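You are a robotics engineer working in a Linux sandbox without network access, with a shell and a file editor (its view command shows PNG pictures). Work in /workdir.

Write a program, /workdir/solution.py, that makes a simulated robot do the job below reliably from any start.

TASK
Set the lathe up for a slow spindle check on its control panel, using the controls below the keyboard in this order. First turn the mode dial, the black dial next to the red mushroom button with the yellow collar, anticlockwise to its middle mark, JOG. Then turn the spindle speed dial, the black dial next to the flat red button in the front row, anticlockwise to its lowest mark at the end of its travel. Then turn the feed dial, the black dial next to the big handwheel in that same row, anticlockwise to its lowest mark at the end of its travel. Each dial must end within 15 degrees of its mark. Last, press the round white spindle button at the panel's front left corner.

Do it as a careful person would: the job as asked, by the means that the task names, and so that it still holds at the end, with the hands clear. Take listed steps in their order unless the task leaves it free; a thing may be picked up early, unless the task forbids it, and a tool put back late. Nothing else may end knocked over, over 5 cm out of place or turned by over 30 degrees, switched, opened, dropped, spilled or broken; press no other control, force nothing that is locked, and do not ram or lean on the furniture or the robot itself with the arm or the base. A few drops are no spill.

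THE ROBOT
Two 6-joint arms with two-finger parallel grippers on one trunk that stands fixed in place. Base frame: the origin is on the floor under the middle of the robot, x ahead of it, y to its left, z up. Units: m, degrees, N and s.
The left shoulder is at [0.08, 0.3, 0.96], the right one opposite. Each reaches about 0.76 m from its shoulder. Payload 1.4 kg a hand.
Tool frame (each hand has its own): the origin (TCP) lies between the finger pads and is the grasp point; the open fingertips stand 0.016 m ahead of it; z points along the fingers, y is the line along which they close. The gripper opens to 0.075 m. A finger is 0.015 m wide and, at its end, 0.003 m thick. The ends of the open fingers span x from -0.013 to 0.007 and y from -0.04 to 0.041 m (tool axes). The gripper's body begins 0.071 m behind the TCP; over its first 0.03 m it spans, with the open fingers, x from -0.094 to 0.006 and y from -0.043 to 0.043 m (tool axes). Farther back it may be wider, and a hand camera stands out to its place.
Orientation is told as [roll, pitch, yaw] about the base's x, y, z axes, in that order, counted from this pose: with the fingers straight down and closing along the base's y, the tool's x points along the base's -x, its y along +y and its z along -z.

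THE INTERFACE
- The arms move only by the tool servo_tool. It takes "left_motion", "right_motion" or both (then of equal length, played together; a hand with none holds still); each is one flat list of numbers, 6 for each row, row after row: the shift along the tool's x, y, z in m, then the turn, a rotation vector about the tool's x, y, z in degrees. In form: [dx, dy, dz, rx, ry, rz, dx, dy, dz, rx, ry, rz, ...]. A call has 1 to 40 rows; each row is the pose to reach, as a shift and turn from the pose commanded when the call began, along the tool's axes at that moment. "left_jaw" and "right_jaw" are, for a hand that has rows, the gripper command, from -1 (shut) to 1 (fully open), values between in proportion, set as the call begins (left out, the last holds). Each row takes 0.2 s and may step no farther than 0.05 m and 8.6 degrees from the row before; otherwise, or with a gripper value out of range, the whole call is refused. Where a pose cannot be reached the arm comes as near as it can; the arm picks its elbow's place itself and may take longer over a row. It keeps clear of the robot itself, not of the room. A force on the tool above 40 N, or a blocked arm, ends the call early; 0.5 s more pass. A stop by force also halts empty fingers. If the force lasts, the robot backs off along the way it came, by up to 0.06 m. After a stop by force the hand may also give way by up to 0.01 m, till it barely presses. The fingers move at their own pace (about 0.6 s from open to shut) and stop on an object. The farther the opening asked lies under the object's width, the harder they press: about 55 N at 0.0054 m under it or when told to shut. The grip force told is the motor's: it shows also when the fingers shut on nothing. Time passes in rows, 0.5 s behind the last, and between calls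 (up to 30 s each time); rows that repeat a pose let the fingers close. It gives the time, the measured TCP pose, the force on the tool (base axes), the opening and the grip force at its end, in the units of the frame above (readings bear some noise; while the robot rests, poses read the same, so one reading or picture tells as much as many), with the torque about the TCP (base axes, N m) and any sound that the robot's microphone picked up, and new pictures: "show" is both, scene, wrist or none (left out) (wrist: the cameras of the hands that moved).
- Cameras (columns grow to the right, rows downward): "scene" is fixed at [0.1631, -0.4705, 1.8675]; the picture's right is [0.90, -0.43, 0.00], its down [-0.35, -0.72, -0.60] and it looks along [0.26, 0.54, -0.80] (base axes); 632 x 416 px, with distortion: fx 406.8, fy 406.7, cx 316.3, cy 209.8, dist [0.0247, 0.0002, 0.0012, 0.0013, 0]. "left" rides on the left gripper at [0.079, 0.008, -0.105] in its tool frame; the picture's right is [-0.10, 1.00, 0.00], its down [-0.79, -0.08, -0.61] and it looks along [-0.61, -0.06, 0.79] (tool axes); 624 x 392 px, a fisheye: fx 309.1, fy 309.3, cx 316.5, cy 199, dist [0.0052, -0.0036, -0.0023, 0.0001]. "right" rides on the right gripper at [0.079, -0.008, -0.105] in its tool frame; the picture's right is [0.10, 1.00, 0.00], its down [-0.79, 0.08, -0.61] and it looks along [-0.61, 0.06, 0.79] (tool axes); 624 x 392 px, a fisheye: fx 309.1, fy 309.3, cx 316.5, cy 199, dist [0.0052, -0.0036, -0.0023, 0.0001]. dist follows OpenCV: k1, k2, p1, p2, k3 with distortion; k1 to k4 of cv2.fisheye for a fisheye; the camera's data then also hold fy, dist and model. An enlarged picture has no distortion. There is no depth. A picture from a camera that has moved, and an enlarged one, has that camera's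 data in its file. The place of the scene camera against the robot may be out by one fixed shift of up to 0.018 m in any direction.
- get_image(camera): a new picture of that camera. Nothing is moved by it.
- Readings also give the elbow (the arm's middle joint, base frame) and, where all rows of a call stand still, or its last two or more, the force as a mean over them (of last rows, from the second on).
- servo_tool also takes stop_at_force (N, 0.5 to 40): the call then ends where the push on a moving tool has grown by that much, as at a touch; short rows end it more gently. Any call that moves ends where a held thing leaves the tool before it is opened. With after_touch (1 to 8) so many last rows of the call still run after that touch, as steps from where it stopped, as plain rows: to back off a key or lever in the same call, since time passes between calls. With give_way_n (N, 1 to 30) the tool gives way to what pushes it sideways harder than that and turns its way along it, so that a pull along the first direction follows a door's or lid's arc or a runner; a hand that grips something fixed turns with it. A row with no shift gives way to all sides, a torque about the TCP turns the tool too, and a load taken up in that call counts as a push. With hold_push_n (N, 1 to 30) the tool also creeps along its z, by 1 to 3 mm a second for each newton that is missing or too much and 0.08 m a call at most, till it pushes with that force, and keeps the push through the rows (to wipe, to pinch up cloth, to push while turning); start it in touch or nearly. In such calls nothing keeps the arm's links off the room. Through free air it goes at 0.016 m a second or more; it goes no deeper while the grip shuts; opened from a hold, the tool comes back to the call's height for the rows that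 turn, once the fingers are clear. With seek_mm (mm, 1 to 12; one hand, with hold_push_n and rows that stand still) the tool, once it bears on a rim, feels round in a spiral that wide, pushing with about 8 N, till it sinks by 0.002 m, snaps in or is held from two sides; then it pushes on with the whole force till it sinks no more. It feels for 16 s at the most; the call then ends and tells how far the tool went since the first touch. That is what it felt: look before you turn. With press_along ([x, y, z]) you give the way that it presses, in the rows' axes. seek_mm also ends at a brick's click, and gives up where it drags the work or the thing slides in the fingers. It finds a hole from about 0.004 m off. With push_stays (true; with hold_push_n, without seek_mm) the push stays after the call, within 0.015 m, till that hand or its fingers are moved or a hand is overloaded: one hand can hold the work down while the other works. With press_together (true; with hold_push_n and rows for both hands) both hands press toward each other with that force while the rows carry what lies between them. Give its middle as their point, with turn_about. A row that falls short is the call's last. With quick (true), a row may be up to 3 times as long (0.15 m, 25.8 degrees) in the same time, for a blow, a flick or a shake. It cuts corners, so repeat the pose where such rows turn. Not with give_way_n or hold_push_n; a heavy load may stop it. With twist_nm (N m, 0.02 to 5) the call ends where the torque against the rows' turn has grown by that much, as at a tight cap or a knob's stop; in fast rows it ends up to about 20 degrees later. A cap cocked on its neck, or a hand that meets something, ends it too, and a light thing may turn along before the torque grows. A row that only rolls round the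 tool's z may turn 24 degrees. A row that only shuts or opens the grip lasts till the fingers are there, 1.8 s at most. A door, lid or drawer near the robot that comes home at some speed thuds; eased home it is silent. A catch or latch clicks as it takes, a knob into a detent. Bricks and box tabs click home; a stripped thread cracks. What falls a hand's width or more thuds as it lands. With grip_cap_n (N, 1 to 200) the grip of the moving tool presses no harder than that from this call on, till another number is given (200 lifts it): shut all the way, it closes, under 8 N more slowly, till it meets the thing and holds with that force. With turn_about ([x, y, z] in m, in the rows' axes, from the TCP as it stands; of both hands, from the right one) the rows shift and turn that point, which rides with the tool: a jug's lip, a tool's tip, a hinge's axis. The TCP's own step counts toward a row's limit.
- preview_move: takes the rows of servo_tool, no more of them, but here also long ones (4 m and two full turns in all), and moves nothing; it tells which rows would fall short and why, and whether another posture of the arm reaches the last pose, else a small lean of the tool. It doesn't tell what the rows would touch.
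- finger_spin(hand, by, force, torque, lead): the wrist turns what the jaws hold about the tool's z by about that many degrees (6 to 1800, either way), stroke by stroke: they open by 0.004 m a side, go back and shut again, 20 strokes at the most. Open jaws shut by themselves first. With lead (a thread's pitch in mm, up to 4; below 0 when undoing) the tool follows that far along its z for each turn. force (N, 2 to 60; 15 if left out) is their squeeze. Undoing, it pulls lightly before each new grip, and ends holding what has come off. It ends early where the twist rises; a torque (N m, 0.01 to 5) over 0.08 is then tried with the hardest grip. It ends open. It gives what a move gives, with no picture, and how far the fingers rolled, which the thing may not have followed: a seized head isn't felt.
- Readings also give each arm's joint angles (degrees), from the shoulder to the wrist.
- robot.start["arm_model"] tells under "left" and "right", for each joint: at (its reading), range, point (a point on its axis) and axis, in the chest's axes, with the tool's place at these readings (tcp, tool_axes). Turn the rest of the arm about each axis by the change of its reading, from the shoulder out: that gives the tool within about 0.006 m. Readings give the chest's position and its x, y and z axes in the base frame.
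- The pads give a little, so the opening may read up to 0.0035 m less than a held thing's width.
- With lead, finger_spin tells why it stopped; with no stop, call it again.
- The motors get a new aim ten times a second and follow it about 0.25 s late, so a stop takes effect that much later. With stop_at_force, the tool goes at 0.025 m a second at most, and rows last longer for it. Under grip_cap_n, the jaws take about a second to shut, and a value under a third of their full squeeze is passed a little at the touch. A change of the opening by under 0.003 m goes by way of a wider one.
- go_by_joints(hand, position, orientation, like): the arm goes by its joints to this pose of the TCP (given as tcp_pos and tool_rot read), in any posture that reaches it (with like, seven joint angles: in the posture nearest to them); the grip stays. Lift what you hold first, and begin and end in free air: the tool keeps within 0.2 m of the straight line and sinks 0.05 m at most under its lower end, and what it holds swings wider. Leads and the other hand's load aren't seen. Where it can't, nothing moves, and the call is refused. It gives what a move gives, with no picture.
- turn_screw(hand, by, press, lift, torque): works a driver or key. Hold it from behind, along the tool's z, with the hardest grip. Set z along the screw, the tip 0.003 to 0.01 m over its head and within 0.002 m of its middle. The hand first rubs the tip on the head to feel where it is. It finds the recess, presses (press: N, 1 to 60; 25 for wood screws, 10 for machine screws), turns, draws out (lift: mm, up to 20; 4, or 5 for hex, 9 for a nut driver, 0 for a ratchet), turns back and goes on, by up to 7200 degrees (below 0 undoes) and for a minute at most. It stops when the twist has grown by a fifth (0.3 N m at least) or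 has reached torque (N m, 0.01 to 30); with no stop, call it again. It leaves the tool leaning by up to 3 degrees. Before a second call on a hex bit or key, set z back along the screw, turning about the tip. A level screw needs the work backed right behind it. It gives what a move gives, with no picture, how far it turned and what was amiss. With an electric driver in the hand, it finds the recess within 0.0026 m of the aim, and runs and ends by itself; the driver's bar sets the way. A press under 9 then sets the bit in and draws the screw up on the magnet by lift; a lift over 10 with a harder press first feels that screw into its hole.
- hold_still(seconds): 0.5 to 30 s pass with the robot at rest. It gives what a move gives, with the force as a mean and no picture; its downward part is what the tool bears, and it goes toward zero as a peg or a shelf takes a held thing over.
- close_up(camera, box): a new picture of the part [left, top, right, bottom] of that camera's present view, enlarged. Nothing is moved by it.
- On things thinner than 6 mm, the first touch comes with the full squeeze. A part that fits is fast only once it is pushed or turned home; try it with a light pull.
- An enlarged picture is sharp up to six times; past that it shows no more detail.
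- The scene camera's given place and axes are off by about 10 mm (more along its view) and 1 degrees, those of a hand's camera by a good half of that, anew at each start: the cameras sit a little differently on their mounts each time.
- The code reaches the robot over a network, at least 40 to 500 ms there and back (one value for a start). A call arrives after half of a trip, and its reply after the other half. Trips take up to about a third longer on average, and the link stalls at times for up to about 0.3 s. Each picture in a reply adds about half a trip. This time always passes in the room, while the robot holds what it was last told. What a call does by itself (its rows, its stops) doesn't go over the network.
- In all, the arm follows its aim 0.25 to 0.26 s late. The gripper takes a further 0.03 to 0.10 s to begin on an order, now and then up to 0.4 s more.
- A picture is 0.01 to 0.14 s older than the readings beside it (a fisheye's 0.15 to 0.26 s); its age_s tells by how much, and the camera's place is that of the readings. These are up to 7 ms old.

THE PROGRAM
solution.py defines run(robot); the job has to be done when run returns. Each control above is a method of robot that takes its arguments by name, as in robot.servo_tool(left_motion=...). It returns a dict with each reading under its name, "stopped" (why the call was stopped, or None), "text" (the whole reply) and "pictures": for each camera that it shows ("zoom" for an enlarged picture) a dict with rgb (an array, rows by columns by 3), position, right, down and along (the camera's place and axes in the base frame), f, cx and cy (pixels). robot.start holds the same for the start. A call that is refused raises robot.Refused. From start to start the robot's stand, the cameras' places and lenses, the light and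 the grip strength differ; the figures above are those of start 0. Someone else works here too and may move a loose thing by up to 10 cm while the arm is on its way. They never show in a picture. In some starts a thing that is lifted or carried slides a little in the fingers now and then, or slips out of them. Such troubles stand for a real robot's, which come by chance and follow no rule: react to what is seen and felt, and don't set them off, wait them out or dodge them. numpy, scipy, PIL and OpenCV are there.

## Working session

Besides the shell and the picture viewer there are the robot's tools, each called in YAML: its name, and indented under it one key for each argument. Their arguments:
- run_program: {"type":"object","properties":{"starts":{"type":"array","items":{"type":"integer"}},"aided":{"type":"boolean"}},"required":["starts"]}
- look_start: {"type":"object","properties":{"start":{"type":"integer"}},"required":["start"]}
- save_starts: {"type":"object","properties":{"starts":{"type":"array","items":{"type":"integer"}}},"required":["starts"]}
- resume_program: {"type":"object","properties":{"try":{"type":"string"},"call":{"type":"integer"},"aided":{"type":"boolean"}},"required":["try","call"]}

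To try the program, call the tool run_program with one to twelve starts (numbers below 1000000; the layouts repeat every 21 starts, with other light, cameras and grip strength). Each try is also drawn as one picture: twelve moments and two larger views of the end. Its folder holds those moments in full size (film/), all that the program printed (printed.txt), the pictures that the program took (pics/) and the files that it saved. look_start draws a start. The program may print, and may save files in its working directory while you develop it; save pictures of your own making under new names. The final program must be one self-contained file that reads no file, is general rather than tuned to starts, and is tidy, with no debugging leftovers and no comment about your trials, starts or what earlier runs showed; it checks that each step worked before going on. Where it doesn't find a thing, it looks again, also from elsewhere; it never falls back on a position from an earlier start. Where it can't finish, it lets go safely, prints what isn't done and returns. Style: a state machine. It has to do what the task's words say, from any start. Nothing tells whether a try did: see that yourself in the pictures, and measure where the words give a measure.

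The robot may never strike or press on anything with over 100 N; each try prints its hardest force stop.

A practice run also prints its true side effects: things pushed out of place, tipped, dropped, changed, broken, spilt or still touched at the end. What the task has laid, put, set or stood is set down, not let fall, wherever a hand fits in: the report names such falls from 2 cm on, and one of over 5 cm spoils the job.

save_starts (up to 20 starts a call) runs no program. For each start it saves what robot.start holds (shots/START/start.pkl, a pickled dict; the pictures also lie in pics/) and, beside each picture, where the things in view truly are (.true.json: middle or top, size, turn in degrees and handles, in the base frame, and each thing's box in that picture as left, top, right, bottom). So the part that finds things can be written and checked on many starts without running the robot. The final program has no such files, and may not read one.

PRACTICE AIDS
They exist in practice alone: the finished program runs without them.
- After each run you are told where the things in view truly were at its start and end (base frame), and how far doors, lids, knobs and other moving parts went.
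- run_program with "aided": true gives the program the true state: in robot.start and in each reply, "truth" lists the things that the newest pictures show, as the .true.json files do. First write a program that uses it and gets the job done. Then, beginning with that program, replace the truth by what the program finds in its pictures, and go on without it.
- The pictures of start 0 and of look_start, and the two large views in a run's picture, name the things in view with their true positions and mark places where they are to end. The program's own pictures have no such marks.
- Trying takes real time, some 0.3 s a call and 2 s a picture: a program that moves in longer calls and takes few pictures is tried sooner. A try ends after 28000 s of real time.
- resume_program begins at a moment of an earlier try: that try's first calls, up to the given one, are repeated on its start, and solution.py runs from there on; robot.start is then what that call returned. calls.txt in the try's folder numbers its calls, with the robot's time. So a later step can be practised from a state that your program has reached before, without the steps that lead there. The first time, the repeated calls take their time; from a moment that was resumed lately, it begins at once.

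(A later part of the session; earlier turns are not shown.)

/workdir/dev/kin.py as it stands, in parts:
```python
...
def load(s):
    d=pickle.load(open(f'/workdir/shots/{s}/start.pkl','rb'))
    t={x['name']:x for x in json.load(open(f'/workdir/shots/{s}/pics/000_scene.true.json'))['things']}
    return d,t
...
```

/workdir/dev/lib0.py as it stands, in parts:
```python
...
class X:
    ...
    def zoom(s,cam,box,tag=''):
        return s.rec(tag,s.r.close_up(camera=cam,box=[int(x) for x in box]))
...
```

run_program:
  starts: [1,3,4,5,10]
  aided: true

```text
start 1: the program ran to its end; ended at 304 s after 152 calls; force stops 0; side effects: none; picture: runs/012_start1/film.png
truly, at the start (base frame, m): mode dial middle [0.63, -0.005, 1.147], turned to 120.0 degrees (shut 0.0, open 120.0); spindle speed dial middle [0.587, -0.07, 1.121], turned to 120.0 degrees (shut 0.0, open 120.0); feed dial middle [0.602, -0.136, 1.12], turned to 60.0 degrees (shut 0.0, open 120.0); spindle button middle [0.559, 0.049, 1.113], slid to -0.0 (shut 0.0, open 0.003); route card middle [0.283, -0.396, 0.72], turned -37.0 degrees; ink pad middle [0.413, -0.485, 0.728], turned -45.0 degrees; marker pen middle [0.251, -0.527, 0.729], turned -51.0 degrees; jog handwheel middle [0.628, -0.208, 1.122], turned to 0.0 degrees (shut 0.0, open 360.0); air gun middle [0.742, -0.274, 1.03], turned 14.0 degrees; cycle start button middle [0.684, -0.27, 1.133], slid to -0.0 (shut 0.0, open 0.003); air gun trigger middle [0.741, -0.275, 1.055], turned to -0.0 degrees (shut 0.0, open 5.0); white wiper cloth middle [0.526, -0.636, 0.723], its own corners [[0.368, -0.65, 0.725], [0.533, -0.791, 0.723], [0.677, -0.624, 0.724], [0.511, -0.483, 0.723]], 100% lying open; work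 lamp switch middle [0.686, -0.208, 1.15], turned to 90.0 degrees (shut 0.0, open 90.0); feed hold button middle [0.573, -0.009, 1.113], slid to -0.0 (shut 0.0, open 0.003); emergency stop middle [0.602, 0.058, 1.152], slid to 0.0 (shut 0.0, open 0.007); jog step dial middle [0.667, -0.133, 1.15], turned to 0.0 degrees (shut 0.0, open 90.0)
truly, at the end (base frame, m): mode dial middle [0.63, -0.005, 1.147], turned to 60.3 degrees (shut 0.0, open 120.0); spindle speed dial middle [0.587, -0.07, 1.121], turned to 0.2 degrees (shut 0.0, open 120.0); feed dial middle [0.602, -0.136, 1.12], turned to 0.1 degrees (shut 0.0, open 120.0); spindle button middle [0.559, 0.049, 1.113], slid to -0.0 (shut 0.0, open 0.003); jog handwheel middle [0.628, -0.208, 1.122], turned to 0.0 degrees (shut 0.0, open 360.0); cycle start button middle [0.684, -0.27, 1.133], slid to -0.0 (shut 0.0, open 0.003); emergency stop middle [0.602, 0.058, 1.152], slid to 0.0 (shut 0.0, open 0.007); work lamp switch middle [0.686, -0.208, 1.15], turned to 90.0 degrees (shut 0.0, open 90.0); jog step dial middle [0.667, -0.133, 1.15], turned to 0.0 degrees (shut 0.0, open 90.0); feed hold button middle [0.573, -0.009, 1.113], slid to -0.0 (shut 0.0, open 0.003); air gun trigger middle [0.741, -0.275, 1.055], turned to -0.0 degrees (shut 0.0, open 5.0); air gun middle [0.742, -0.274, 1.03], turned 14.0 degrees
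truly, parts that move: mode dial turns from 0 (shut) to 120 (open) degrees: 120 at the start, 60.3 to 120 on the way, 60.3 at the end; spindle speed dial turns from 0 (shut) to 120 (open) degrees: 120 at the start, 0.2 to 120 on the way, 0.2 at the end; feed dial turns from 0 (shut) to 120 (open) degrees: 60 at the start, 0.1 to 61 on the way, 0.1 at the end; spindle button slides from 0 (shut) to 3 (open) mm: -0 at the start, -0 to 2.8 on the way, -0 at the end; jog handwheel turns from 0 (shut) to 360 (open) degrees: 0 at the start, 0 to 0 on the way, 0 at the end; cycle start button slides from 0 (shut) to 3 (open) mm: -0 at the start, -0 to -0 on the way, -0 at the end; air gun trigger turns from 0 (shut) to 5 (open) degrees: -0 at the start, -0 to -0 on the way, -0 at the end; work lamp switch turns from 0 (shut) to 90 (open) degrees: 90 at the start, 90 to 90 on the way, 90 at the end
The mode dial is at its mark, within 1 degrees.
The speed dial is at its mark, within 1 degrees.
The feed dial is at its mark, within 2 degrees.
Trouble in check_all_dials: the speed dial's pointer is not to be seen.
The spindle button is pressed.
The lathe is set up for the spindle check.

start 3: the program ran to its end; ended at 281 s after 138 calls; force stops 0; side effects: none; picture: runs/012_start3/film.png
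truly, at the start (base frame, m): mode dial middle [0.594, 0.03, 1.147], turned to 120.0 degrees (shut 0.0, open 120.0); spindle speed dial middle [0.552, -0.035, 1.121], turned to 120.0 degrees (shut 0.0, open 120.0); feed dial middle [0.567, -0.101, 1.12], turned to 60.0 degrees (shut 0.0, open 120.0); spindle button middle [0.523, 0.084, 1.113], slid to -0.0 (shut 0.0, open 0.003); ink pad middle [0.378, -0.449, 0.728], turned -45.0 degrees; route card middle [0.247, -0.361, 0.72], turned -37.0 degrees; marker pen middle [0.216, -0.491, 0.729], turned -51.0 degrees; jog handwheel middle [0.593, -0.173, 1.122], turned to 0.0 degrees (shut 0.0, open 360.0); air gun middle [0.706, -0.239, 1.03], turned 14.0 degrees; white wiper cloth middle [0.491, -0.601, 0.723], its own corners [[0.332, -0.615, 0.725], [0.498, -0.756, 0.723], [0.641, -0.589, 0.724], [0.476, -0.448, 0.723]], 100% lying open; cycle start button middle [0.648, -0.235, 1.133], slid to -0.0 (shut 0.0, open 0.003); emergency stop middle [0.567, 0.093, 1.152], slid to 0.0 (shut 0.0, open 0.007); feed hold button middle [0.538, 0.026, 1.113], slid to -0.0 (shut 0.0, open 0.003); metal sleeve middle [0.138, -0.548, 0.759], turned -45.0 degrees; work lamp switch middle [0.65, -0.173, 1.15], turned to 90.0 degrees (shut 0.0, open 90.0); jog step dial middle [0.631, -0.098, 1.15], turned to 0.0 degrees (shut 0.0, open 90.0)
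truly, at the end (base frame, m): mode dial middle [0.594, 0.03, 1.147], turned to 60.2 degrees (shut 0.0, open 120.0); spindle speed dial middle [0.552, -0.035, 1.121], turned to 0.7 degrees (shut 0.0, open 120.0); feed dial middle [0.567, -0.101, 1.12], turned to 0.6 degrees (shut 0.0, open 120.0); spindle button middle [0.523, 0.084, 1.113], slid to -0.0 (shut 0.0, open 0.003); jog handwheel middle [0.593, -0.173, 1.122], turned to 0.0 degrees (shut 0.0, open 360.0); emergency stop middle [0.567, 0.093, 1.152], slid to 0.0 (shut 0.0, open 0.007); cycle start button middle [0.648, -0.235, 1.133], slid to -0.0 (shut 0.0, open 0.003); work lamp switch middle [0.65, -0.173, 1.15], turned to 90.0 degrees (shut 0.0, open 90.0); feed hold button middle [0.538, 0.026, 1.113], slid to -0.0 (shut 0.0, open 0.003); jog step dial middle [0.631, -0.098, 1.15], turned to 0.0 degrees (shut 0.0, open 90.0); air gun middle [0.706, -0.239, 1.03], turned 14.0 degrees
truly, parts that move: mode dial turns from 0 (shut) to 120 (open) degrees: 120 at the start, 60.2 to 120 on the way, 60.2 at the end; spindle speed dial turns from 0 (shut) to 120 (open) degrees: 120 at the start, 0.7 to 120 on the way, 0.7 at the end; feed dial turns from 0 (shut) to 120 (open) degrees: 60 at the start, 0.6 to 60.3 on the way, 0.6 at the end; spindle button slides from 0 (shut) to 3 (open) mm: -0 at the start, -0 to 3 on the way, -0 at the end; jog handwheel turns from 0 (shut) to 360 (open) degrees: 0 at the start, 0 to 0 on the way, 0 at the end; cycle start button slides from 0 (shut) to 3 (open) mm: -0 at the start, -0 to -0 on the way, -0 at the end; emergency stop slides from 0 (shut) to 7 (open) mm: 0 at the start, 0 to 0 on the way, 0 at the end; feed hold button slides from 0 (shut) to 3 (open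) mm: -0 at the start, -0 to -0 on the way, -0 at the end
The mode dial is at its mark, within 0 degrees.
The speed dial is at its mark, within 1 degrees.
The feed dial is at its mark, within 1 degrees.
The spindle button is pressed.
The lathe is set up for the spindle check.

start 4: the program ran to its end; ended at 238 s after 129 calls; force stops 0; side effects: none; picture: runs/012_start4/film.png
truly, at the start (base frame, m): mode dial middle [0.63, -0.005, 1.147], turned to 120.0 degrees (shut 0.0, open 120.0); spindle speed dial middle [0.587, -0.07, 1.121], turned to 120.0 degrees (shut 0.0, open 120.0); feed dial middle [0.602, -0.136, 1.12], turned to 60.0 degrees (shut 0.0, open 120.0); spindle button middle [0.559, 0.049, 1.113], slid to -0.0 (shut 0.0, open 0.003); route card middle [0.283, -0.396, 0.72], turned -37.0 degrees; ink pad middle [0.413, -0.485, 0.728], turned -45.0 degrees; marker pen middle [0.251, -0.527, 0.729], turned -51.0 degrees; jog handwheel middle [0.628, -0.208, 1.122], turned to 0.0 degrees (shut 0.0, open 360.0); air gun middle [0.742, -0.274, 1.03], turned 14.0 degrees; cycle start button middle [0.684, -0.27, 1.133], slid to -0.0 (shut 0.0, open 0.003); air gun trigger middle [0.741, -0.275, 1.055], turned to -0.0 degrees (shut 0.0, open 5.0); white wiper cloth middle [0.526, -0.636, 0.723], its own corners [[0.368, -0.65, 0.725], [0.533, -0.791, 0.723], [0.677, -0.624, 0.724], [0.511, -0.483, 0.723]], 100% lying open; work lamp switch middle [0.686, -0.208, 1.15], turned to 90.0 degrees (shut 0.0, open 90.0); feed hold button middle [0.573, -0.009, 1.113], slid to -0.0 (shut 0.0, open 0.003); emergency stop middle [0.602, 0.058, 1.152], slid to 0.0 (shut 0.0, open 0.007); jog step dial middle [0.667, -0.133, 1.15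], turned to 0.0 degrees (shut 0.0, open 90.0)
truly, at the end (base frame, m): mode dial middle [0.63, -0.005, 1.147], turned to 60.1 degrees (shut 0.0, open 120.0); spindle speed dial middle [0.587, -0.07, 1.121], turned to 0.2 degrees (shut 0.0, open 120.0); feed dial middle [0.602, -0.136, 1.12], turned to 0.3 degrees (shut 0.0, open 120.0); spindle button middle [0.559, 0.049, 1.113], slid to -0.0 (shut 0.0, open 0.003); jog handwheel middle [0.628, -0.208, 1.122], turned to 0.0 degrees (shut 0.0, open 360.0); emergency stop middle [0.602, 0.058, 1.152], slid to 0.0 (shut 0.0, open 0.007); cycle start button middle [0.684, -0.27, 1.133], slid to -0.0 (shut 0.0, open 0.003); work lamp switch middle [0.686, -0.208, 1.15], turned to 90.0 degrees (shut 0.0, open 90.0); jog step dial middle [0.667, -0.133, 1.15], turned to 0.0 degrees (shut 0.0, open 90.0); feed hold button middle [0.573, -0.009, 1.113], slid to -0.0 (shut 0.0, open 0.003); chuck button middle [0.754, -0.334, 1.115], slid to -0.0 (shut 0.0, open 0.003); air gun trigger middle [0.741, -0.275, 1.055], turned to -0.0 degrees (shut 0.0, open 5.0); air gun middle [0.742, -0.274, 1.03], turned 14.0 degrees
truly, parts that move: mode dial turns from 0 (shut) to 120 (open) degrees: 120 at the start, 60.1 to 120 on the way, 60.1 at the end; spindle speed dial turns from 0 (shut) to 120 (open) degrees: 120 at the start, 0.2 to 120 on the way, 0.2 at the end; feed dial turns from 0 (shut) to 120 (open) degrees: 60 at the start, 0.3 to 60.7 on the way, 0.3 at the end; spindle button slides from 0 (shut) to 3 (open) mm: -0 at the start, -0 to 3 on the way, -0 at the end; jog handwheel turns from 0 (shut) to 360 (open) degrees: 0 at the start, 0 to 0 on the way, 0 at the end; cycle start button slides from 0 (shut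) to 3 (open) mm: -0 at the start, -0 to -0 on the way, -0 at the end; air gun trigger turns from 0 (shut) to 5 (open) degrees: -0 at the start, -0 to -0 on the way, -0 at the end; work lamp switch turns from 0 (shut) to 90 (open) degrees: 90 at the start, 90 to 90 on the way, 90 at the end
The mode dial is at its mark, within 2 degrees.
The speed dial is at its mark, within 1 degrees.
The feed dial is at its mark, within 2 degrees.
The spindle button is pressed.
The lathe is set up for the spindle check.

start 5: the program ran to its end; ended at 318 s after 173 calls; force stops 0; side effects: none; picture: runs/012_start5/film.png
truly, at the start (base frame, m): mode dial middle [0.63, 0.065, 1.147], turned to 120.0 degrees (shut 0.0, open 120.0); spindle speed dial middle [0.587, 0.001, 1.121], turned to 120.0 degrees (shut 0.0, open 120.0); feed dial middle [0.602, -0.066, 1.12], turned to 60.0 degrees (shut 0.0, open 120.0); spindle button middle [0.559, 0.119, 1.113], slid to -0.0 (shut 0.0, open 0.003); route card middle [0.283, -0.325, 0.72], turned -37.0 degrees; ink pad middle [0.413, -0.414, 0.728], turned -45.0 degrees; marker pen middle [0.251, -0.456, 0.729], turned -51.0 degrees; white wiper cloth middle [0.526, -0.565, 0.723], its own corners [[0.368, -0.58, 0.725], [0.533, -0.721, 0.723], [0.677, -0.554, 0.724], [0.511, -0.413, 0.723]], 100% lying open; jog handwheel middle [0.628, -0.137, 1.122], turned to 0.0 degrees (shut 0.0, open 360.0); work tray middle [0.166, -0.541, 0.731], turned -45.0 degrees; feed hold button middle [0.573, 0.061, 1.113], slid to -0.0 (shut 0.0, open 0.003); emergency stop middle [0.602, 0.128, 1.152], slid to 0.0 (shut 0.0, open 0.007); air gun middle [0.742, -0.203, 1.03], turned 14.0 degrees; cycle start button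 middle [0.684, -0.2, 1.133], slid to -0.0 (shut 0.0, open 0.003); air gun trigger middle [0.741, -0.204, 1.055], turned to -0.0 degrees (shut 0.0, open 5.0); work lamp switch middle [0.686, -0.137, 1.15], turned to 90.0 degrees (shut 0.0, open 90.0)
truly, at the end (base frame, m): mode dial middle [0.63, 0.065, 1.147], turned to 120.0 degrees (shut 0.0, open 120.0); spindle speed dial middle [0.587, 0.001, 1.121], turned to 120.0 degrees (shut 0.0, open 120.0); feed dial middle [0.602, -0.066, 1.12], turned to 60.0 degrees (shut 0.0, open 120.0); spindle button middle [0.559, 0.119, 1.113], slid to -0.0 (shut 0.0, open 0.003); emergency stop middle [0.602, 0.128, 1.152], slid to 0.0 (shut 0.0, open 0.007); jog handwheel middle [0.628, -0.137, 1.122], turned to 0.0 degrees (shut 0.0, open 360.0); feed hold button middle [0.573, 0.061, 1.113], slid to -0.0 (shut 0.0, open 0.003); cycle start button middle [0.684, -0.2, 1.133], slid to -0.0 (shut 0.0, open 0.003); work lamp switch middle [0.686, -0.137, 1.15], turned to 90.0 degrees (shut 0.0, open 90.0); jog step dial middle [0.667, -0.063, 1.15], turned to 0.0 degrees (shut 0.0, open 90.0); air gun trigger middle [0.741, -0.204, 1.055], turned to -0.0 degrees (shut 0.0, open 5.0); air gun middle [0.742, -0.203, 1.03], turned 14.0 degrees
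truly, parts that move: mode dial turns from 0 (shut) to 120 (open) degrees: 120 at the start, 120 to 120 on the way, 120 at the end; spindle speed dial turns from 0 (shut) to 120 (open) degrees: 120 at the start, 120 to 120 on the way, 120 at the end; feed dial turns from 0 (shut) to 120 (open) degrees: 60 at the start, 60 to 60 on the way, 60 at the end; spindle button slides from 0 (shut) to 3 (open) mm: -0 at the start, -0 to -0 on the way, -0 at the end; jog handwheel turns from 0 (shut) to 360 (open) degrees: 0 at the start, 0 to 0 on the way, 0 at the end; feed hold button slides from 0 (shut) to 3 (open) mm: -0 at the start, -0 to -0 on the way, -0 at the end; emergency stop slides from 0 (shut) to 7 (open) mm: 0 at the start, 0 to 0 on the way, 0 at the end; cycle start button slides from 0 (shut) to 3 (open) mm: -0 at the start, -0 to -0 on the way, -0 at the end
Trouble in check_dial: the mode dial's pointer is not to be seen.
Trouble in check_dial: the mode dial's pointer is not to be seen.
Trouble in check_dial: the mode dial's pointer is not to be seen.
Trouble in check_dial: the mode dial's pointer is not to be seen.
Trouble in check_dial: the mode dial's pointer is not to be seen.
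Trouble in check_dial: the mode dial's pointer is not to be seen.
Trouble in check_dial: the mode dial's pointer is not to be seen.
Not done: the mode dial is not set; the speed dial is not set; the feed dial is not set; the spindle button is not pressed.

start 10: the program ran to its end; ended at 247 s after 131 calls; force stops 0; side effects: none; picture: runs/012_start10/film.png
truly, at the start (base frame, m): mode dial middle [0.63, -0.005, 1.147], turned to 120.0 degrees (shut 0.0, open 120.0); spindle speed dial middle [0.587, -0.07, 1.121], turned to 120.0 degrees (shut 0.0, open 120.0); feed dial middle [0.602, -0.136, 1.12], turned to 60.0 degrees (shut 0.0, open 120.0); spindle button middle [0.559, 0.049, 1.113], slid to -0.0 (shut 0.0, open 0.003); route card middle [0.283, -0.396, 0.72], turned -37.0 degrees; ink pad middle [0.413, -0.485, 0.728], turned -45.0 degrees; marker pen middle [0.251, -0.527, 0.729], turned -51.0 degrees; jog handwheel middle [0.628, -0.208, 1.122], turned to 0.0 degrees (shut 0.0, open 360.0); air gun middle [0.742, -0.274, 1.03], turned 14.0 degrees; cycle start button middle [0.684, -0.27, 1.133], slid to -0.0 (shut 0.0, open 0.003); air gun trigger middle [0.741, -0.275, 1.055], turned to -0.0 degrees (shut 0.0, open 5.0); white wiper cloth middle [0.526, -0.636, 0.723], its own corners [[0.368, -0.65, 0.725], [0.533, -0.791, 0.723], [0.677, -0.624, 0.724], [0.511, -0.483, 0.723]], 100% lying open; work lamp switch middle [0.686, -0.208, 1.15], turned to 90.0 degrees (shut 0.0, open 90.0); feed hold button middle [0.573, -0.009, 1.113], slid to -0.0 (shut 0.0, open 0.003); emergency stop middle [0.602, 0.058, 1.152], slid to 0.0 (shut 0.0, open 0.007); jog step dial middle [0.667, -0.133, 1.15], turned to 0.0 degrees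 (shut 0.0, open 90.0)
truly, at the end (base frame, m): mode dial middle [0.63, -0.005, 1.147], turned to 60.1 degrees (shut 0.0, open 120.0); spindle speed dial middle [0.587, -0.07, 1.121], turned to 0.5 degrees (shut 0.0, open 120.0); feed dial middle [0.602, -0.136, 1.12], turned to 0.3 degrees (shut 0.0, open 120.0); spindle button middle [0.559, 0.049, 1.113], slid to -0.0 (shut 0.0, open 0.003); jog handwheel middle [0.628, -0.208, 1.122], turned to 0.0 degrees (shut 0.0, open 360.0); emergency stop middle [0.602, 0.058, 1.152], slid to 0.0 (shut 0.0, open 0.007); cycle start button middle [0.684, -0.27, 1.133], slid to -0.0 (shut 0.0, open 0.003); work lamp switch middle [0.686, -0.208, 1.15], turned to 90.0 degrees (shut 0.0, open 90.0); jog step dial middle [0.667, -0.133, 1.15], turned to 0.0 degrees (shut 0.0, open 90.0); feed hold button middle [0.573, -0.009, 1.113], slid to -0.0 (shut 0.0, open 0.003); chuck button middle [0.754, -0.334, 1.115], slid to -0.0 (shut 0.0, open 0.003); air gun trigger middle [0.741, -0.275, 1.055], turned to -0.0 degrees (shut 0.0, open 5.0); air gun middle [0.742, -0.274, 1.03], turned 14.0 degrees
truly, parts that move: mode dial turns from 0 (shut) to 120 (open) degrees: 120 at the start, 60.1 to 120 on the way, 60.1 at the end; spindle speed dial turns from 0 (shut) to 120 (open) degrees: 120 at the start, 0.5 to 120 on the way, 0.5 at the end; feed dial turns from 0 (shut) to 120 (open) degrees: 60 at the start, 0.3 to 61.1 on the way, 0.3 at the end; spindle button slides from 0 (shut) to 3 (open) mm: -0 at the start, -0 to 3 on the way, -0 at the end; jog handwheel turns from 0 (shut) to 360 (open) degrees: 0 at the start, 0 to 0 on the way, 0 at the end; cycle start button slides from 0 (shut) to 3 (open) mm: -0 at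 the start, -0 to -0 on the way, -0 at the end; air gun trigger turns from 0 (shut) to 5 (open) degrees: -0 at the start, -0 to -0 on the way, -0 at the end; work lamp switch turns from 0 (shut) to 90 (open) degrees: 90 at the start, 90 to 90 on the way, 90 at the end
The mode dial is at its mark, within 2 degrees.
The speed dial is at its mark, within 1 degrees.
The feed dial is at its mark, within 2 degrees.
The spindle button is pressed.
The lathe is set up for the spindle check.
```

```bash
cd /workdir; cut -c1-200 runs/012_start5/log.txt | head -50; ls runs/012_start5/pics | head -20; echo; grep -nE "POINTER|Trouble|dial is" runs/012_start1/log.txt | cut -c1-200 | tail -22; tail -n 22 runs/012_start1/log.txt | cut -c1-200
```

```text
   TRUTH {'mode': 120.0, 'speed': 120.0, 'feed': 60.0, 'button': -0.0}
   FINGERS [-2.2  6.8 -4.8]
16.1 l n34 tip [ 370.7  300.2 1225.9] az 90.0 elb 74 lead [ 0.2  0.2 -0.3  0.3  0.1  0.0] F [-1.1  0.3 -4.4] Mz 0.02 w 75.0 0.1
   FINGERS [4.0 0.8 2.5]
24.7 r n35 tip [ 371.9 -301.0 1224.9] az 90.1 elb 74 lead [ 0.3  0.1 -0.5  0.4  0.1  0.1] F [-0.7  0.4  1.6] Mz -0.11 w 74.9 0.1
29.6 l n18 tip [-73.2 -97.8 119.0] az 36.0 elb 62 lead [ 0.2  1.2 -1.7  0.1  0.2 -0.6] F [-5.0 -5.3 -4.1] Mz -0.07 w 75.0 0.0
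30.7 l n3 tip [-73.2 -97.8 119.0] az 36.0 elb 62 lead [ 0.2  1.1 -1.6  0.1  0.2 -0.6] F [-3.6 -2.0 -1.5] Mz -0.04 w 75.0 0.0
   LOOK seen [ -63.3 -104.8  122.4] surprise [ 9.9 -7.0  3.4] [-0.4  0.3 -1.8] left [ 0.0 -0.0  0.0] off [ 0.8  0.2  0.1  0.5 -0.5 -0.6] fit 102 0.88
   POINTER mode None cam [-152.9 -202.5  155.4]
34.1 l n4 tip [-64.3 -96.9 121.3] az 21.2 elb 61 lead [ 0.2  0.3 -0.0 -0.4  0.5  0.1] F [-3.9 -3.6 -3.3] Mz -0.03 w 75.0 0.1
35.2 l n3 tip [-64.2 -96.9 121.4] az 21.1 elb 61 lead [ 0.2  0.3  0.1 -0.5  0.3  0.0] F [-4.0 -2.8 -3.3] Mz -0.06 w 75.0 0.0
   LOOK seen [-64.1 -97.1 121.4] surprise [ 0.1 -0.2  0.0] [ 0.0  0.1 -0.1] left [ 0.0 -0.0  0.0] off [ 0.8  0.2  0.1  0.5 -0.5 -0.7] fit 109 0.87
   POINTER mode None cam [-122.1 -216.9  152.7]
38.0 l n8 tip [-71.7 -89.2 121.5] az 50.4 elb 58 lead [-0.3  0.6 -0.9  1.0 -0.5 -0.4] F [-4.1 -7.7 -4.7] Mz 0.11 w 75.0 0.0
39.2 l n3 tip [-72.0 -89.1 121.6] az 50.4 elb 58 lead [-0.2  0.6 -0.9  0.9 -0.4 -0.4] F [-0.9 -3.7 -1.9] Mz 0.09 w 75.0 0.0
   LOOK seen [-70.7 -90.3 122.8] surprise [ 1.3 -1.3  1.2] [-0.0 -0.1 -0.0] left [ 0.2 -0.1  0.1] off [ 0.6 -0.6  0.2  1.2 -1.0 -0.7] fit 106 0.85
   POINTER mode None cam [-180.1 -166.7  152.4]
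44.2 l n19 tip [-292.4 -134.3  160.3] az 12.7 elb 73 lead [-0.3 -0.5  0.3  0.4 -0.4  0.2] F [1.9 2.9 3.3] Mz 0.02 w 75.0 0.0
48.9 r n21 tip [  41.2 -112.8  119.5] az -17.8 elb 61 lead [ 0.4  0.3 -0.3 -0.6  0.0 -0.3] F [  4.3 -10.2  -4.2] Mz -0.05 w 74.9 0.1
50.1 r n3 tip [  41.0 -112.6  119.8] az -17.8 elb 61 lead [ 0.5  0.4 -0.3 -0.4  0.1 -0.3] F [ 1.9 -3.8 -2.0] Mz -0.02 w 74.9 0.1
   LOOK seen [  51.4 -123.1  126.2] surprise [ 10.3 -10.5   6.4] [-0.5  2.2 -2.2] left [ 0.0 -0.0  0.0] off [-0.6 -0.8  0.0  0.6 -0.5  2.6] fit 126 0.9
   POINTER mode None cam [ 100.9 -252.6  163.0]
53.7 r n5 tip [  42.6 -106.2  122.7] az -33.3 elb 50 lead [-0.2  0.1  0.2 -0.0 -0.2 -0.3] F [  2.1 -10.3  -5.4] Mz -0.05 w 74.9 0.1
54.9 r n3 tip [  42.8 -106.0  122.8] az -33.3 elb 50 lead [-0.1  0.2  0.1  0.1 -0.2 -0.4] F [ 0.6 -6.4 -3.0] Mz -0.03 w 74.9 0.1
   LOOK seen [  40.0 -106.0  122.9] surprise [-2.8  0.0  0.1] [-0.2  0.2  0.2] left [-0.2  0.0  0.0] off [-0.1 -1.0  0.2  0.8 -0.2  2.9] fit 114 0.86
   POINTER mode None cam [ 125.9 -215.1  158.7]
57.7 r n8 tip [  32.9 -111.4  120.7] az -4.0 elb 54 lead [ 0.3  0.5 -0.5  0.1  0.4  0.4] F [ 5.0 -9.7 -4.4] Mz 0.06 w 74.9 0.1
58.8 r n3 tip [  32.9 -111.2  121.1] az -4.0 elb 54 lead [ 0.3  0.5 -0.6  0.2  0.4  0.4] F [ 2.9 -5.3 -2.6] Mz 0.05 w 74.9 0.1
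   LOOK seen [  34.0 -111.0  120.5] surprise [ 1.1  0.2 -0.6] [ 0.2 -0.2  0.1] left [ 0.0  0.0 -0.1] off [-0.3 -0.9  0.1  0.8 -0.4  2.9] fit 120 0.9
   POINTER mode None cam [  54.9 -248.3  156.4]
Trouble in check_dial: the mode dial's pointer is not to be seen.
60.5 r n1 tip [  34.5 -110.6  120.6] az -4.1 elb 54 lead [ 0.1 -0.0  0.1 -0.0  0.1  0.0] F [ 2.9 -3.2 -2.7] Mz 0.03 w 74.9 0.0
61.8 r n4 tip [  34.4 -110.6  120.6] az -4.1 elb 54 lead [ 0.1 -0.1  0.1 -0.1  0.1  0.0] F [ 1.5 -3.0 -2.2] Mz 0.05 w 74.9 0.2
63.4 r n5 tip [  43.5 -142.2  167.4] az -4.3 elb 53 lead [ 0.2 -0.9 -0.0  0.2  0.3  0.1] F [ 0.5 -2.3 -3.9] Mz 0.05 w 74.9 0.1
68.7 r n24 tip [ 288.8 -272.0  221.3] az 12.6 elb 73 lead [ 0.1 -0.3  0.0  0.4  0.2 -0.0] F [-2.2 -1.3 -1.6] Mz -0.06 w 74.9 0.0
73.4 l n17 tip [-69.9 -95.5 119.1] az 35.5 elb 63 lead [ 0.4  0.3 -0.3 -0.2  0.5 -0.3] F [-5.6 -5.8 -5.2] Mz -0.04 w 75.0 0.0
74.6 l n3 tip [-69.9 -95.5 119.3] az 35.5 elb 63 lead [ 0.4  0.2 -0.2 -0.2  0.5 -0.3] F [-3.4 -3.3 -2.5] Mz -0.05 w 75.0 0.1
   LOOK seen [-71.1 -94.7 118.9] surprise [-1.2  0.7 -0.4] [0.0 0.1 0.2] left [-0.2  0.1 -0.0] off [ 0.6 -0.2  0.1  0.8 -0.7 -0.7] fit 96 0.87
   POINTER mode None cam [-156.6 -196.6  150.4]
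76.5 l n4 tip [-63.1 -96.8 122.2] az 21.0 elb 61 lead [ 0.1  0.5 -0.4  0.2  0.4  0.3] F [-6.2 -4.9 -4.9] Mz -0.06 w 75.0 0.0
77.7 l n3 tip [-63.1 -96.8 122.3] az 21.0 elb 61 lead [ 0.1  0.5 -0.4  0.2  0.4  0.3] F [-3.8 -3.3 -3.7] Mz -0.05 w 75.0 0.0
   LOOK seen [-63.0 -96.7 122.1] surprise [ 0.1  0.0 -0.2] [ 0.1  0.1 -0.1] left [-0.0  0.0 -0.1] off [ 0.6 -0.3  0.1  0.9 -0.8 -0.7] fit 107 0.87
   POINTER mode None cam [-120.9 -216.8  152.3]
80.5 l n8 tip [-72.3 -88.9 123.1] az 50.2 elb 58 lead [-0.2  0.4 -0.2  0.4 -0.5 -0.4] F [ 1.1  0.1 -0.1] Mz 0.07 w 75.0 0.1
81.6 l n3 tip [-72.3 -88.9 123.0] az 50.3 elb 58 lead [-0.2  0.4 -0.2  0.4 -0.4 -0.3] F [0.1 0.6 1.6] Mz 0.05 w 75.0 0.0
   LOOK seen [-70.9 -89.6 123.6] surprise [ 1.4 -0.7  0.6] [-0.1 -0.1 -0.1] left [ 0.4 -0.1  0.1] off [ 0.7 -0.9  0.3  1.3 -0.9 -0.7] fit 105 0.84
   POINTER mode None cam [-180.2 -166.1  153.4]
86.7 l n19 tip [-290.6 -134.3  155.6] az 12.9 elb 73 lead [-0.5 -0.6 -0.1  0.3 -0.6  0.2] F [2.6 1.2 0.4] Mz 0.08 w 75.0 0.1
91.6 r n22 tip [  42.1 -112.7  121.0] az -18.4 elb 56 lead [ 0.4  0.6 -0.6 -0.4  0.1 -0.3] F [ 3.8 -8.7 -3.9] Mz -0.02 w 74.9 0.1
92.8 r n3 tip [  42.1 -112.7  121.1] az -18.4 elb 56 lead [ 0.4  0.7 -0.7 -0.2  0.1 -0.4] F [ 2.4 -5.3 -2.4] Mz -0.03 w 74.9 0.1
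000_left.json
000_left.png
000_right.json
000_right.png
000_scene.json
000_scene.png
001_zoom.json
001_zoom.png
002_zoom.json
002_zoom.png
006_zoom.json
006_zoom.png
009_zoom.json
009_zoom.png
013_zoom.json
013_zoom.png
016_zoom.json
016_zoom.png
020_zoom.json
020_zoom.png

78:   POINTER speed 0.1 cam [  68.3 -227.2   94.3]
84:   POINTER speed 1.9 cam [ 174.0 -148.1  102.8]
88:   POINTER speed 0.1 cam [  72.1 -226.7   96.9]
108:   POINTER speed -58.6 cam [ 174.1 -147.8   97.3]
109:The speed dial is at its mark, within 1 degrees.
112:   POINTER feed 0.6 cam [ 174.1 -148.0   97.3]
118:   POINTER feed -0.4 cam [ 241.1 -149.9  102.6]
122:   POINTER feed 0.6 cam [ 135.5 -229.6   96.5]
142:   POINTER feed -57.7 cam [ 238.4 -150.8   95.9]
143:The feed dial is at its mark, within 2 degrees.
145:   POINTER mode 1.1 cam [ 405.2 -453.0  830.6]
146:   POINTER speed None cam [ 405.4 -452.8  830.5]
150:   POINTER speed None cam [-146.4 -226.7  150.0]
154:   POINTER speed None cam [-115.8 -254.9  150.2]
158:   POINTER speed None cam [-166.7 -189.4  152.5]
163:   POINTER speed None cam [ 107.0 -307.4  156.0]
167:   POINTER speed None cam [ 140.5 -292.0  152.9]
171:   POINTER speed None cam [  67.2 -308.9  152.4]
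172:Trouble in check_all_dials: the speed dial's pointer is not to be seen.
177:   POINTER mode 1.2 cam [ 405.4 -453.1  830.2]
178:   POINTER speed -59.2 cam [ 405.7 -452.9  830.3]
179:   POINTER feed -59.4 cam [ 405.7 -452.8  830.2]
279.7 l n13 tip [-92.4 -92.0  70.3] az 39.8 elb 57 lead [-0.1  0.3 -0.1  0.2  0.1  0.0] F [-4.9 -6.5 -4.9] Mz 0.08 w 0.0 40.8
281.1 l n3 tip [-92.4 -92.0  70.4] az 39.7 elb 57 lead [-0.2  0.3 -0.1  0.1 -0.1 -0.1] F [ 0.3 -0.8  0.5] Mz 0.03 w 0.0 40.7
   LOOK seen [-90.4 -92.9  71.1] surprise [ 2.0 -0.9  0.7] [-0.0 -0.1 -0.1] left [ 0.7 -0.2  0.5] off [ 0.4  0.6 -0.3  0.9  1.0  1.0] fit 58 0.78
   GOAL [-70.0 -65.0  12.5]
283.1 l n2 tip [-87.9 -87.2  52.8] az 39.8 elb 57 lead [-0.1  0.2 -0.1 -0.6 -0.1 -0.3] F [-5.3 -7.7 -2.4] Mz 0.05 w 0.0 40.6
284.5 l n3 tip [-88.0 -87.1  53.0] az 39.8 elb 56 lead [-0.1  0.2 -0.1 -0.7 -0.1 -0.3] F [-3.8 -5.1 -1.7] Mz 0.01 w 0.0 41.2
   LOOK seen [-87.1 -87.6  53.4] surprise [ 0.8 -0.4  0.4] [-0.0 -0.1  0.0] left [ 0.7 -0.3  0.4] off [ 0.4  0.5 -0.4  1.1  1.0  1.0] fit 51 0.76
286.7 l n2 tip [-80.7 -77.2  43.5] az 39.8 elb 56 lead [-0.1  0.5 -0.1 -0.2 -0.0 -0.2] F [-7.0 -8.8 -4.5] Mz 0.01 w 0.0 40.5
287.9 l n2 tip [-78.5 -76.4  29.5] az 39.9 elb 56 lead [-0.2  0.7 -0.5 -0.5 -0.2 -0.3] F [-4.4 -5.6 -1.4] Mz 0.02 w 0.0 40.8
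289.0 l n2 tip [-71.5 -68.7  19.8] az 39.7 elb 55 lead [-0.3  0.2 -0.6  0.3 -0.5 -0.4] F [4.8 5.9 3.0] Mz -0.01 w 0.0 40.7
290.0 l n1 tip [-72.9 -67.1  17.9] az 39.9 elb 55 lead [-0.2  0.7 -1.0  0.4 -0.2 -0.3] F [-1.0 -1.5  0.9] Mz 0.05 w 0.0 41.0
291.0 l n1 tip [-69.5 -64.2  13.4] az 39.9 elb 53 lead [-0.2  0.2  0.1 -0.4 -0.1 -0.3] F [-4.2 -6.6 -1.8] Mz 0.04 w 0.0 40.4
   MISS [0.5 0.8 0.9]
292.0 l n1 tip [-69.6 -63.6  13.4] az 39.9 elb 53 lead [-0.2  0.1  1.0 -1.0 -0.1 -0.4] F [2.2 3.0 2.1] Mz 0.02 w 0.0 40.5
292.9 l n1 tip [-70.0 -62.8  11.9] az 39.7 elb 53 lead [-0.2  0.0  1.4 -1.3 -0.2 -0.4] F [0.9 0.7 2.4] Mz -0.01 w 0.0 41.0
293.9 l n1 tip [-69.6 -63.8   7.5] az 39.8 elb 54 lead [-0.3 -0.1  1.3 -1.3 -0.2 -0.5] F [3.5 3.1 3.3] Mz 0.04 w 0.0 40.6
294.9 l n1 tip [-68.5 -62.8   4.5] az 39.8 elb 55 lead [-0.3 -0.2  1.5 -1.1 -0.3 -0.4] F [5.4 5.3 4.5] Mz 0.01 w 0.0 40.9 heard: click
295.9 l n1 tip [-68.3 -62.7   4.4] az 39.8 elb 56 lead [-0.4  0.0  1.5 -1.1 -0.2 -0.4] F [4.0 4.4 4.8] Mz 0.07 w 0.0 40.8
The spindle button is pressed.
298.2 l n8 tip [-89.6 -89.2  63.2] az 40.2 elb 56 lead [ 0.3 -0.9  0.5  0.5  0.5  0.5] F [2.1 3.9 0.5] Mz -0.05 w 0.0 40.7
303.6 l n23 tip [-356.3 -127.4  159.0] az 12.6 elb 74 lead [-0.5 -0.3 -0.1  0.3 -0.6 -0.3] F [-0.4  3.3  1.0] Mz -0.05 w 0.0 41.2
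The lathe is set up for the spindle check.
```

```bash
cd /workdir; cat runs/012_start5/pics/016_zoom.json | tr -d ' \n' | cut -c1-900; echo; cat runs/012_start5/calls.txt | head -20; python3 - <<'E'
import json,glob
for r in ('012_start5','012_start1'):
    for f in sorted(glob.glob(f'runs/{r}/pics/*zoom.json')):
        j=json.load(open(f))
        if j['position'][2]>1.7: print(f,j['f'],j['cx'],j['cy'],j.get('width'),j.get('height'))
E
cat dev/mont.py
```

```text
{"position":[0.3469,0.1133,1.1884],"right":[0.0994,0.9684,0.2289],"down":[-0.2856,-0.1926,0.9388],"along":[0.9532,-0.1587,0.2575],"f":328.6,"cx":315.3,"cy":424.9,"age_s":0.224}

1 0.1 s close_up
2 7.7 s close_up
3 16.1 s servo_tool
4 16.1 s close_up
5 24.7 s servo_tool
6 24.7 s close_up
7 29.6 s servo_tool
8 30.7 s servo_tool
9 30.8 s close_up
10 34.1 s servo_tool
11 35.2 s servo_tool
12 35.3 s close_up
13 38.0 s servo_tool
14 39.2 s servo_tool
15 39.2 s close_up
16 44.2 s servo_tool
17 48.9 s servo_tool
18 50.1 s servo_tool
19 50.1 s close_up
20 53.7 s servo_tool
import sys
from PIL import Image
out=sys.argv[1]; cols=int(sys.argv[2]); fs=sys.argv[3:]
ims=[Image.open(f).convert('RGB') for f in fs]
w=max(i.width for i in ims);h=max(i.height for i in ims)
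W=Image.new('RGB',(w*cols,h*((len(ims)+cols-1)//cols)))
for k,i in enumerate(ims): W.paste(i,((k%cols)*w,(k//cols)*h))
W.save(out)
```

```bash
cd /workdir; python3 - <<'E'
import json,glob
for r in ('012_start5','012_start1'):
    for f in sorted(glob.glob(f'runs/{r}/pics/*zoom.json')):
        j=json.load(open(f))
        if j['position'][2]>1.45: print(f,j['f'],j['cx'],j['cy'],j['position'])
E
```

```text
runs/012_start5/pics/001_zoom.json 394.5 317.1 209.5 [-0.146, 0.5096, 1.6059]
runs/012_start5/pics/009_zoom.json 1812.1 517.8 289.4 [-0.146, 0.5096, 1.6059]
runs/012_start5/pics/040_zoom.json 1812.1 517.8 289.4 [-0.146, 0.5096, 1.6059]
runs/012_start5/pics/070_zoom.json 1812.1 517.8 289.4 [-0.146, 0.5096, 1.6059]
runs/012_start5/pics/099_zoom.json 1812.1 517.8 289.4 [-0.146, 0.5096, 1.6059]
runs/012_start5/pics/127_zoom.json 1812.1 517.8 289.4 [-0.146, 0.5096, 1.6059]
runs/012_start5/pics/154_zoom.json 1812.1 517.8 289.4 [-0.146, 0.5096, 1.6059]
runs/012_start5/pics/181_zoom.json 1812.1 517.8 289.4 [-0.146, 0.5096, 1.6059]
runs/012_start1/pics/001_zoom.json 384.7 317.1 209.5 [-0.0005, -0.5789, 1.6946]
runs/012_start1/pics/009_zoom.json 1691.3 -14.9 255.2 [-0.0005, -0.5789, 1.6946]
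runs/012_start1/pics/041_zoom.json 1691.3 -14.9 255.2 [-0.0005, -0.5789, 1.6946]
runs/012_start1/pics/131_zoom.json 1691.3 -14.9 255.2 [-0.0005, -0.5789, 1.6946]
runs/012_start1/pics/132_zoom.json 1691.3 -14.9 255.2 [-0.0005, -0.5789, 1.6946]
runs/012_start1/pics/159_zoom.json 1691.3 -14.9 255.2 [-0.0005, -0.5789, 1.6946]
runs/012_start1/pics/160_zoom.json 1691.3 -14.9 255.2 [-0.0005, -0.5789, 1.6946]
runs/012_start1/pics/161_zoom.json 1691.3 -14.9 255.2 [-0.0005, -0.5789, 1.6946]
```

```bash
cd /workdir; python3 dev/mont.py dev/a.png 2 runs/012_start5/pics/001_zoom.png runs/012_start5/pics/009_zoom.png runs/012_start1/pics/132_zoom.png runs/012_start5/pics/016_zoom.png
```

```text
(no output)
```

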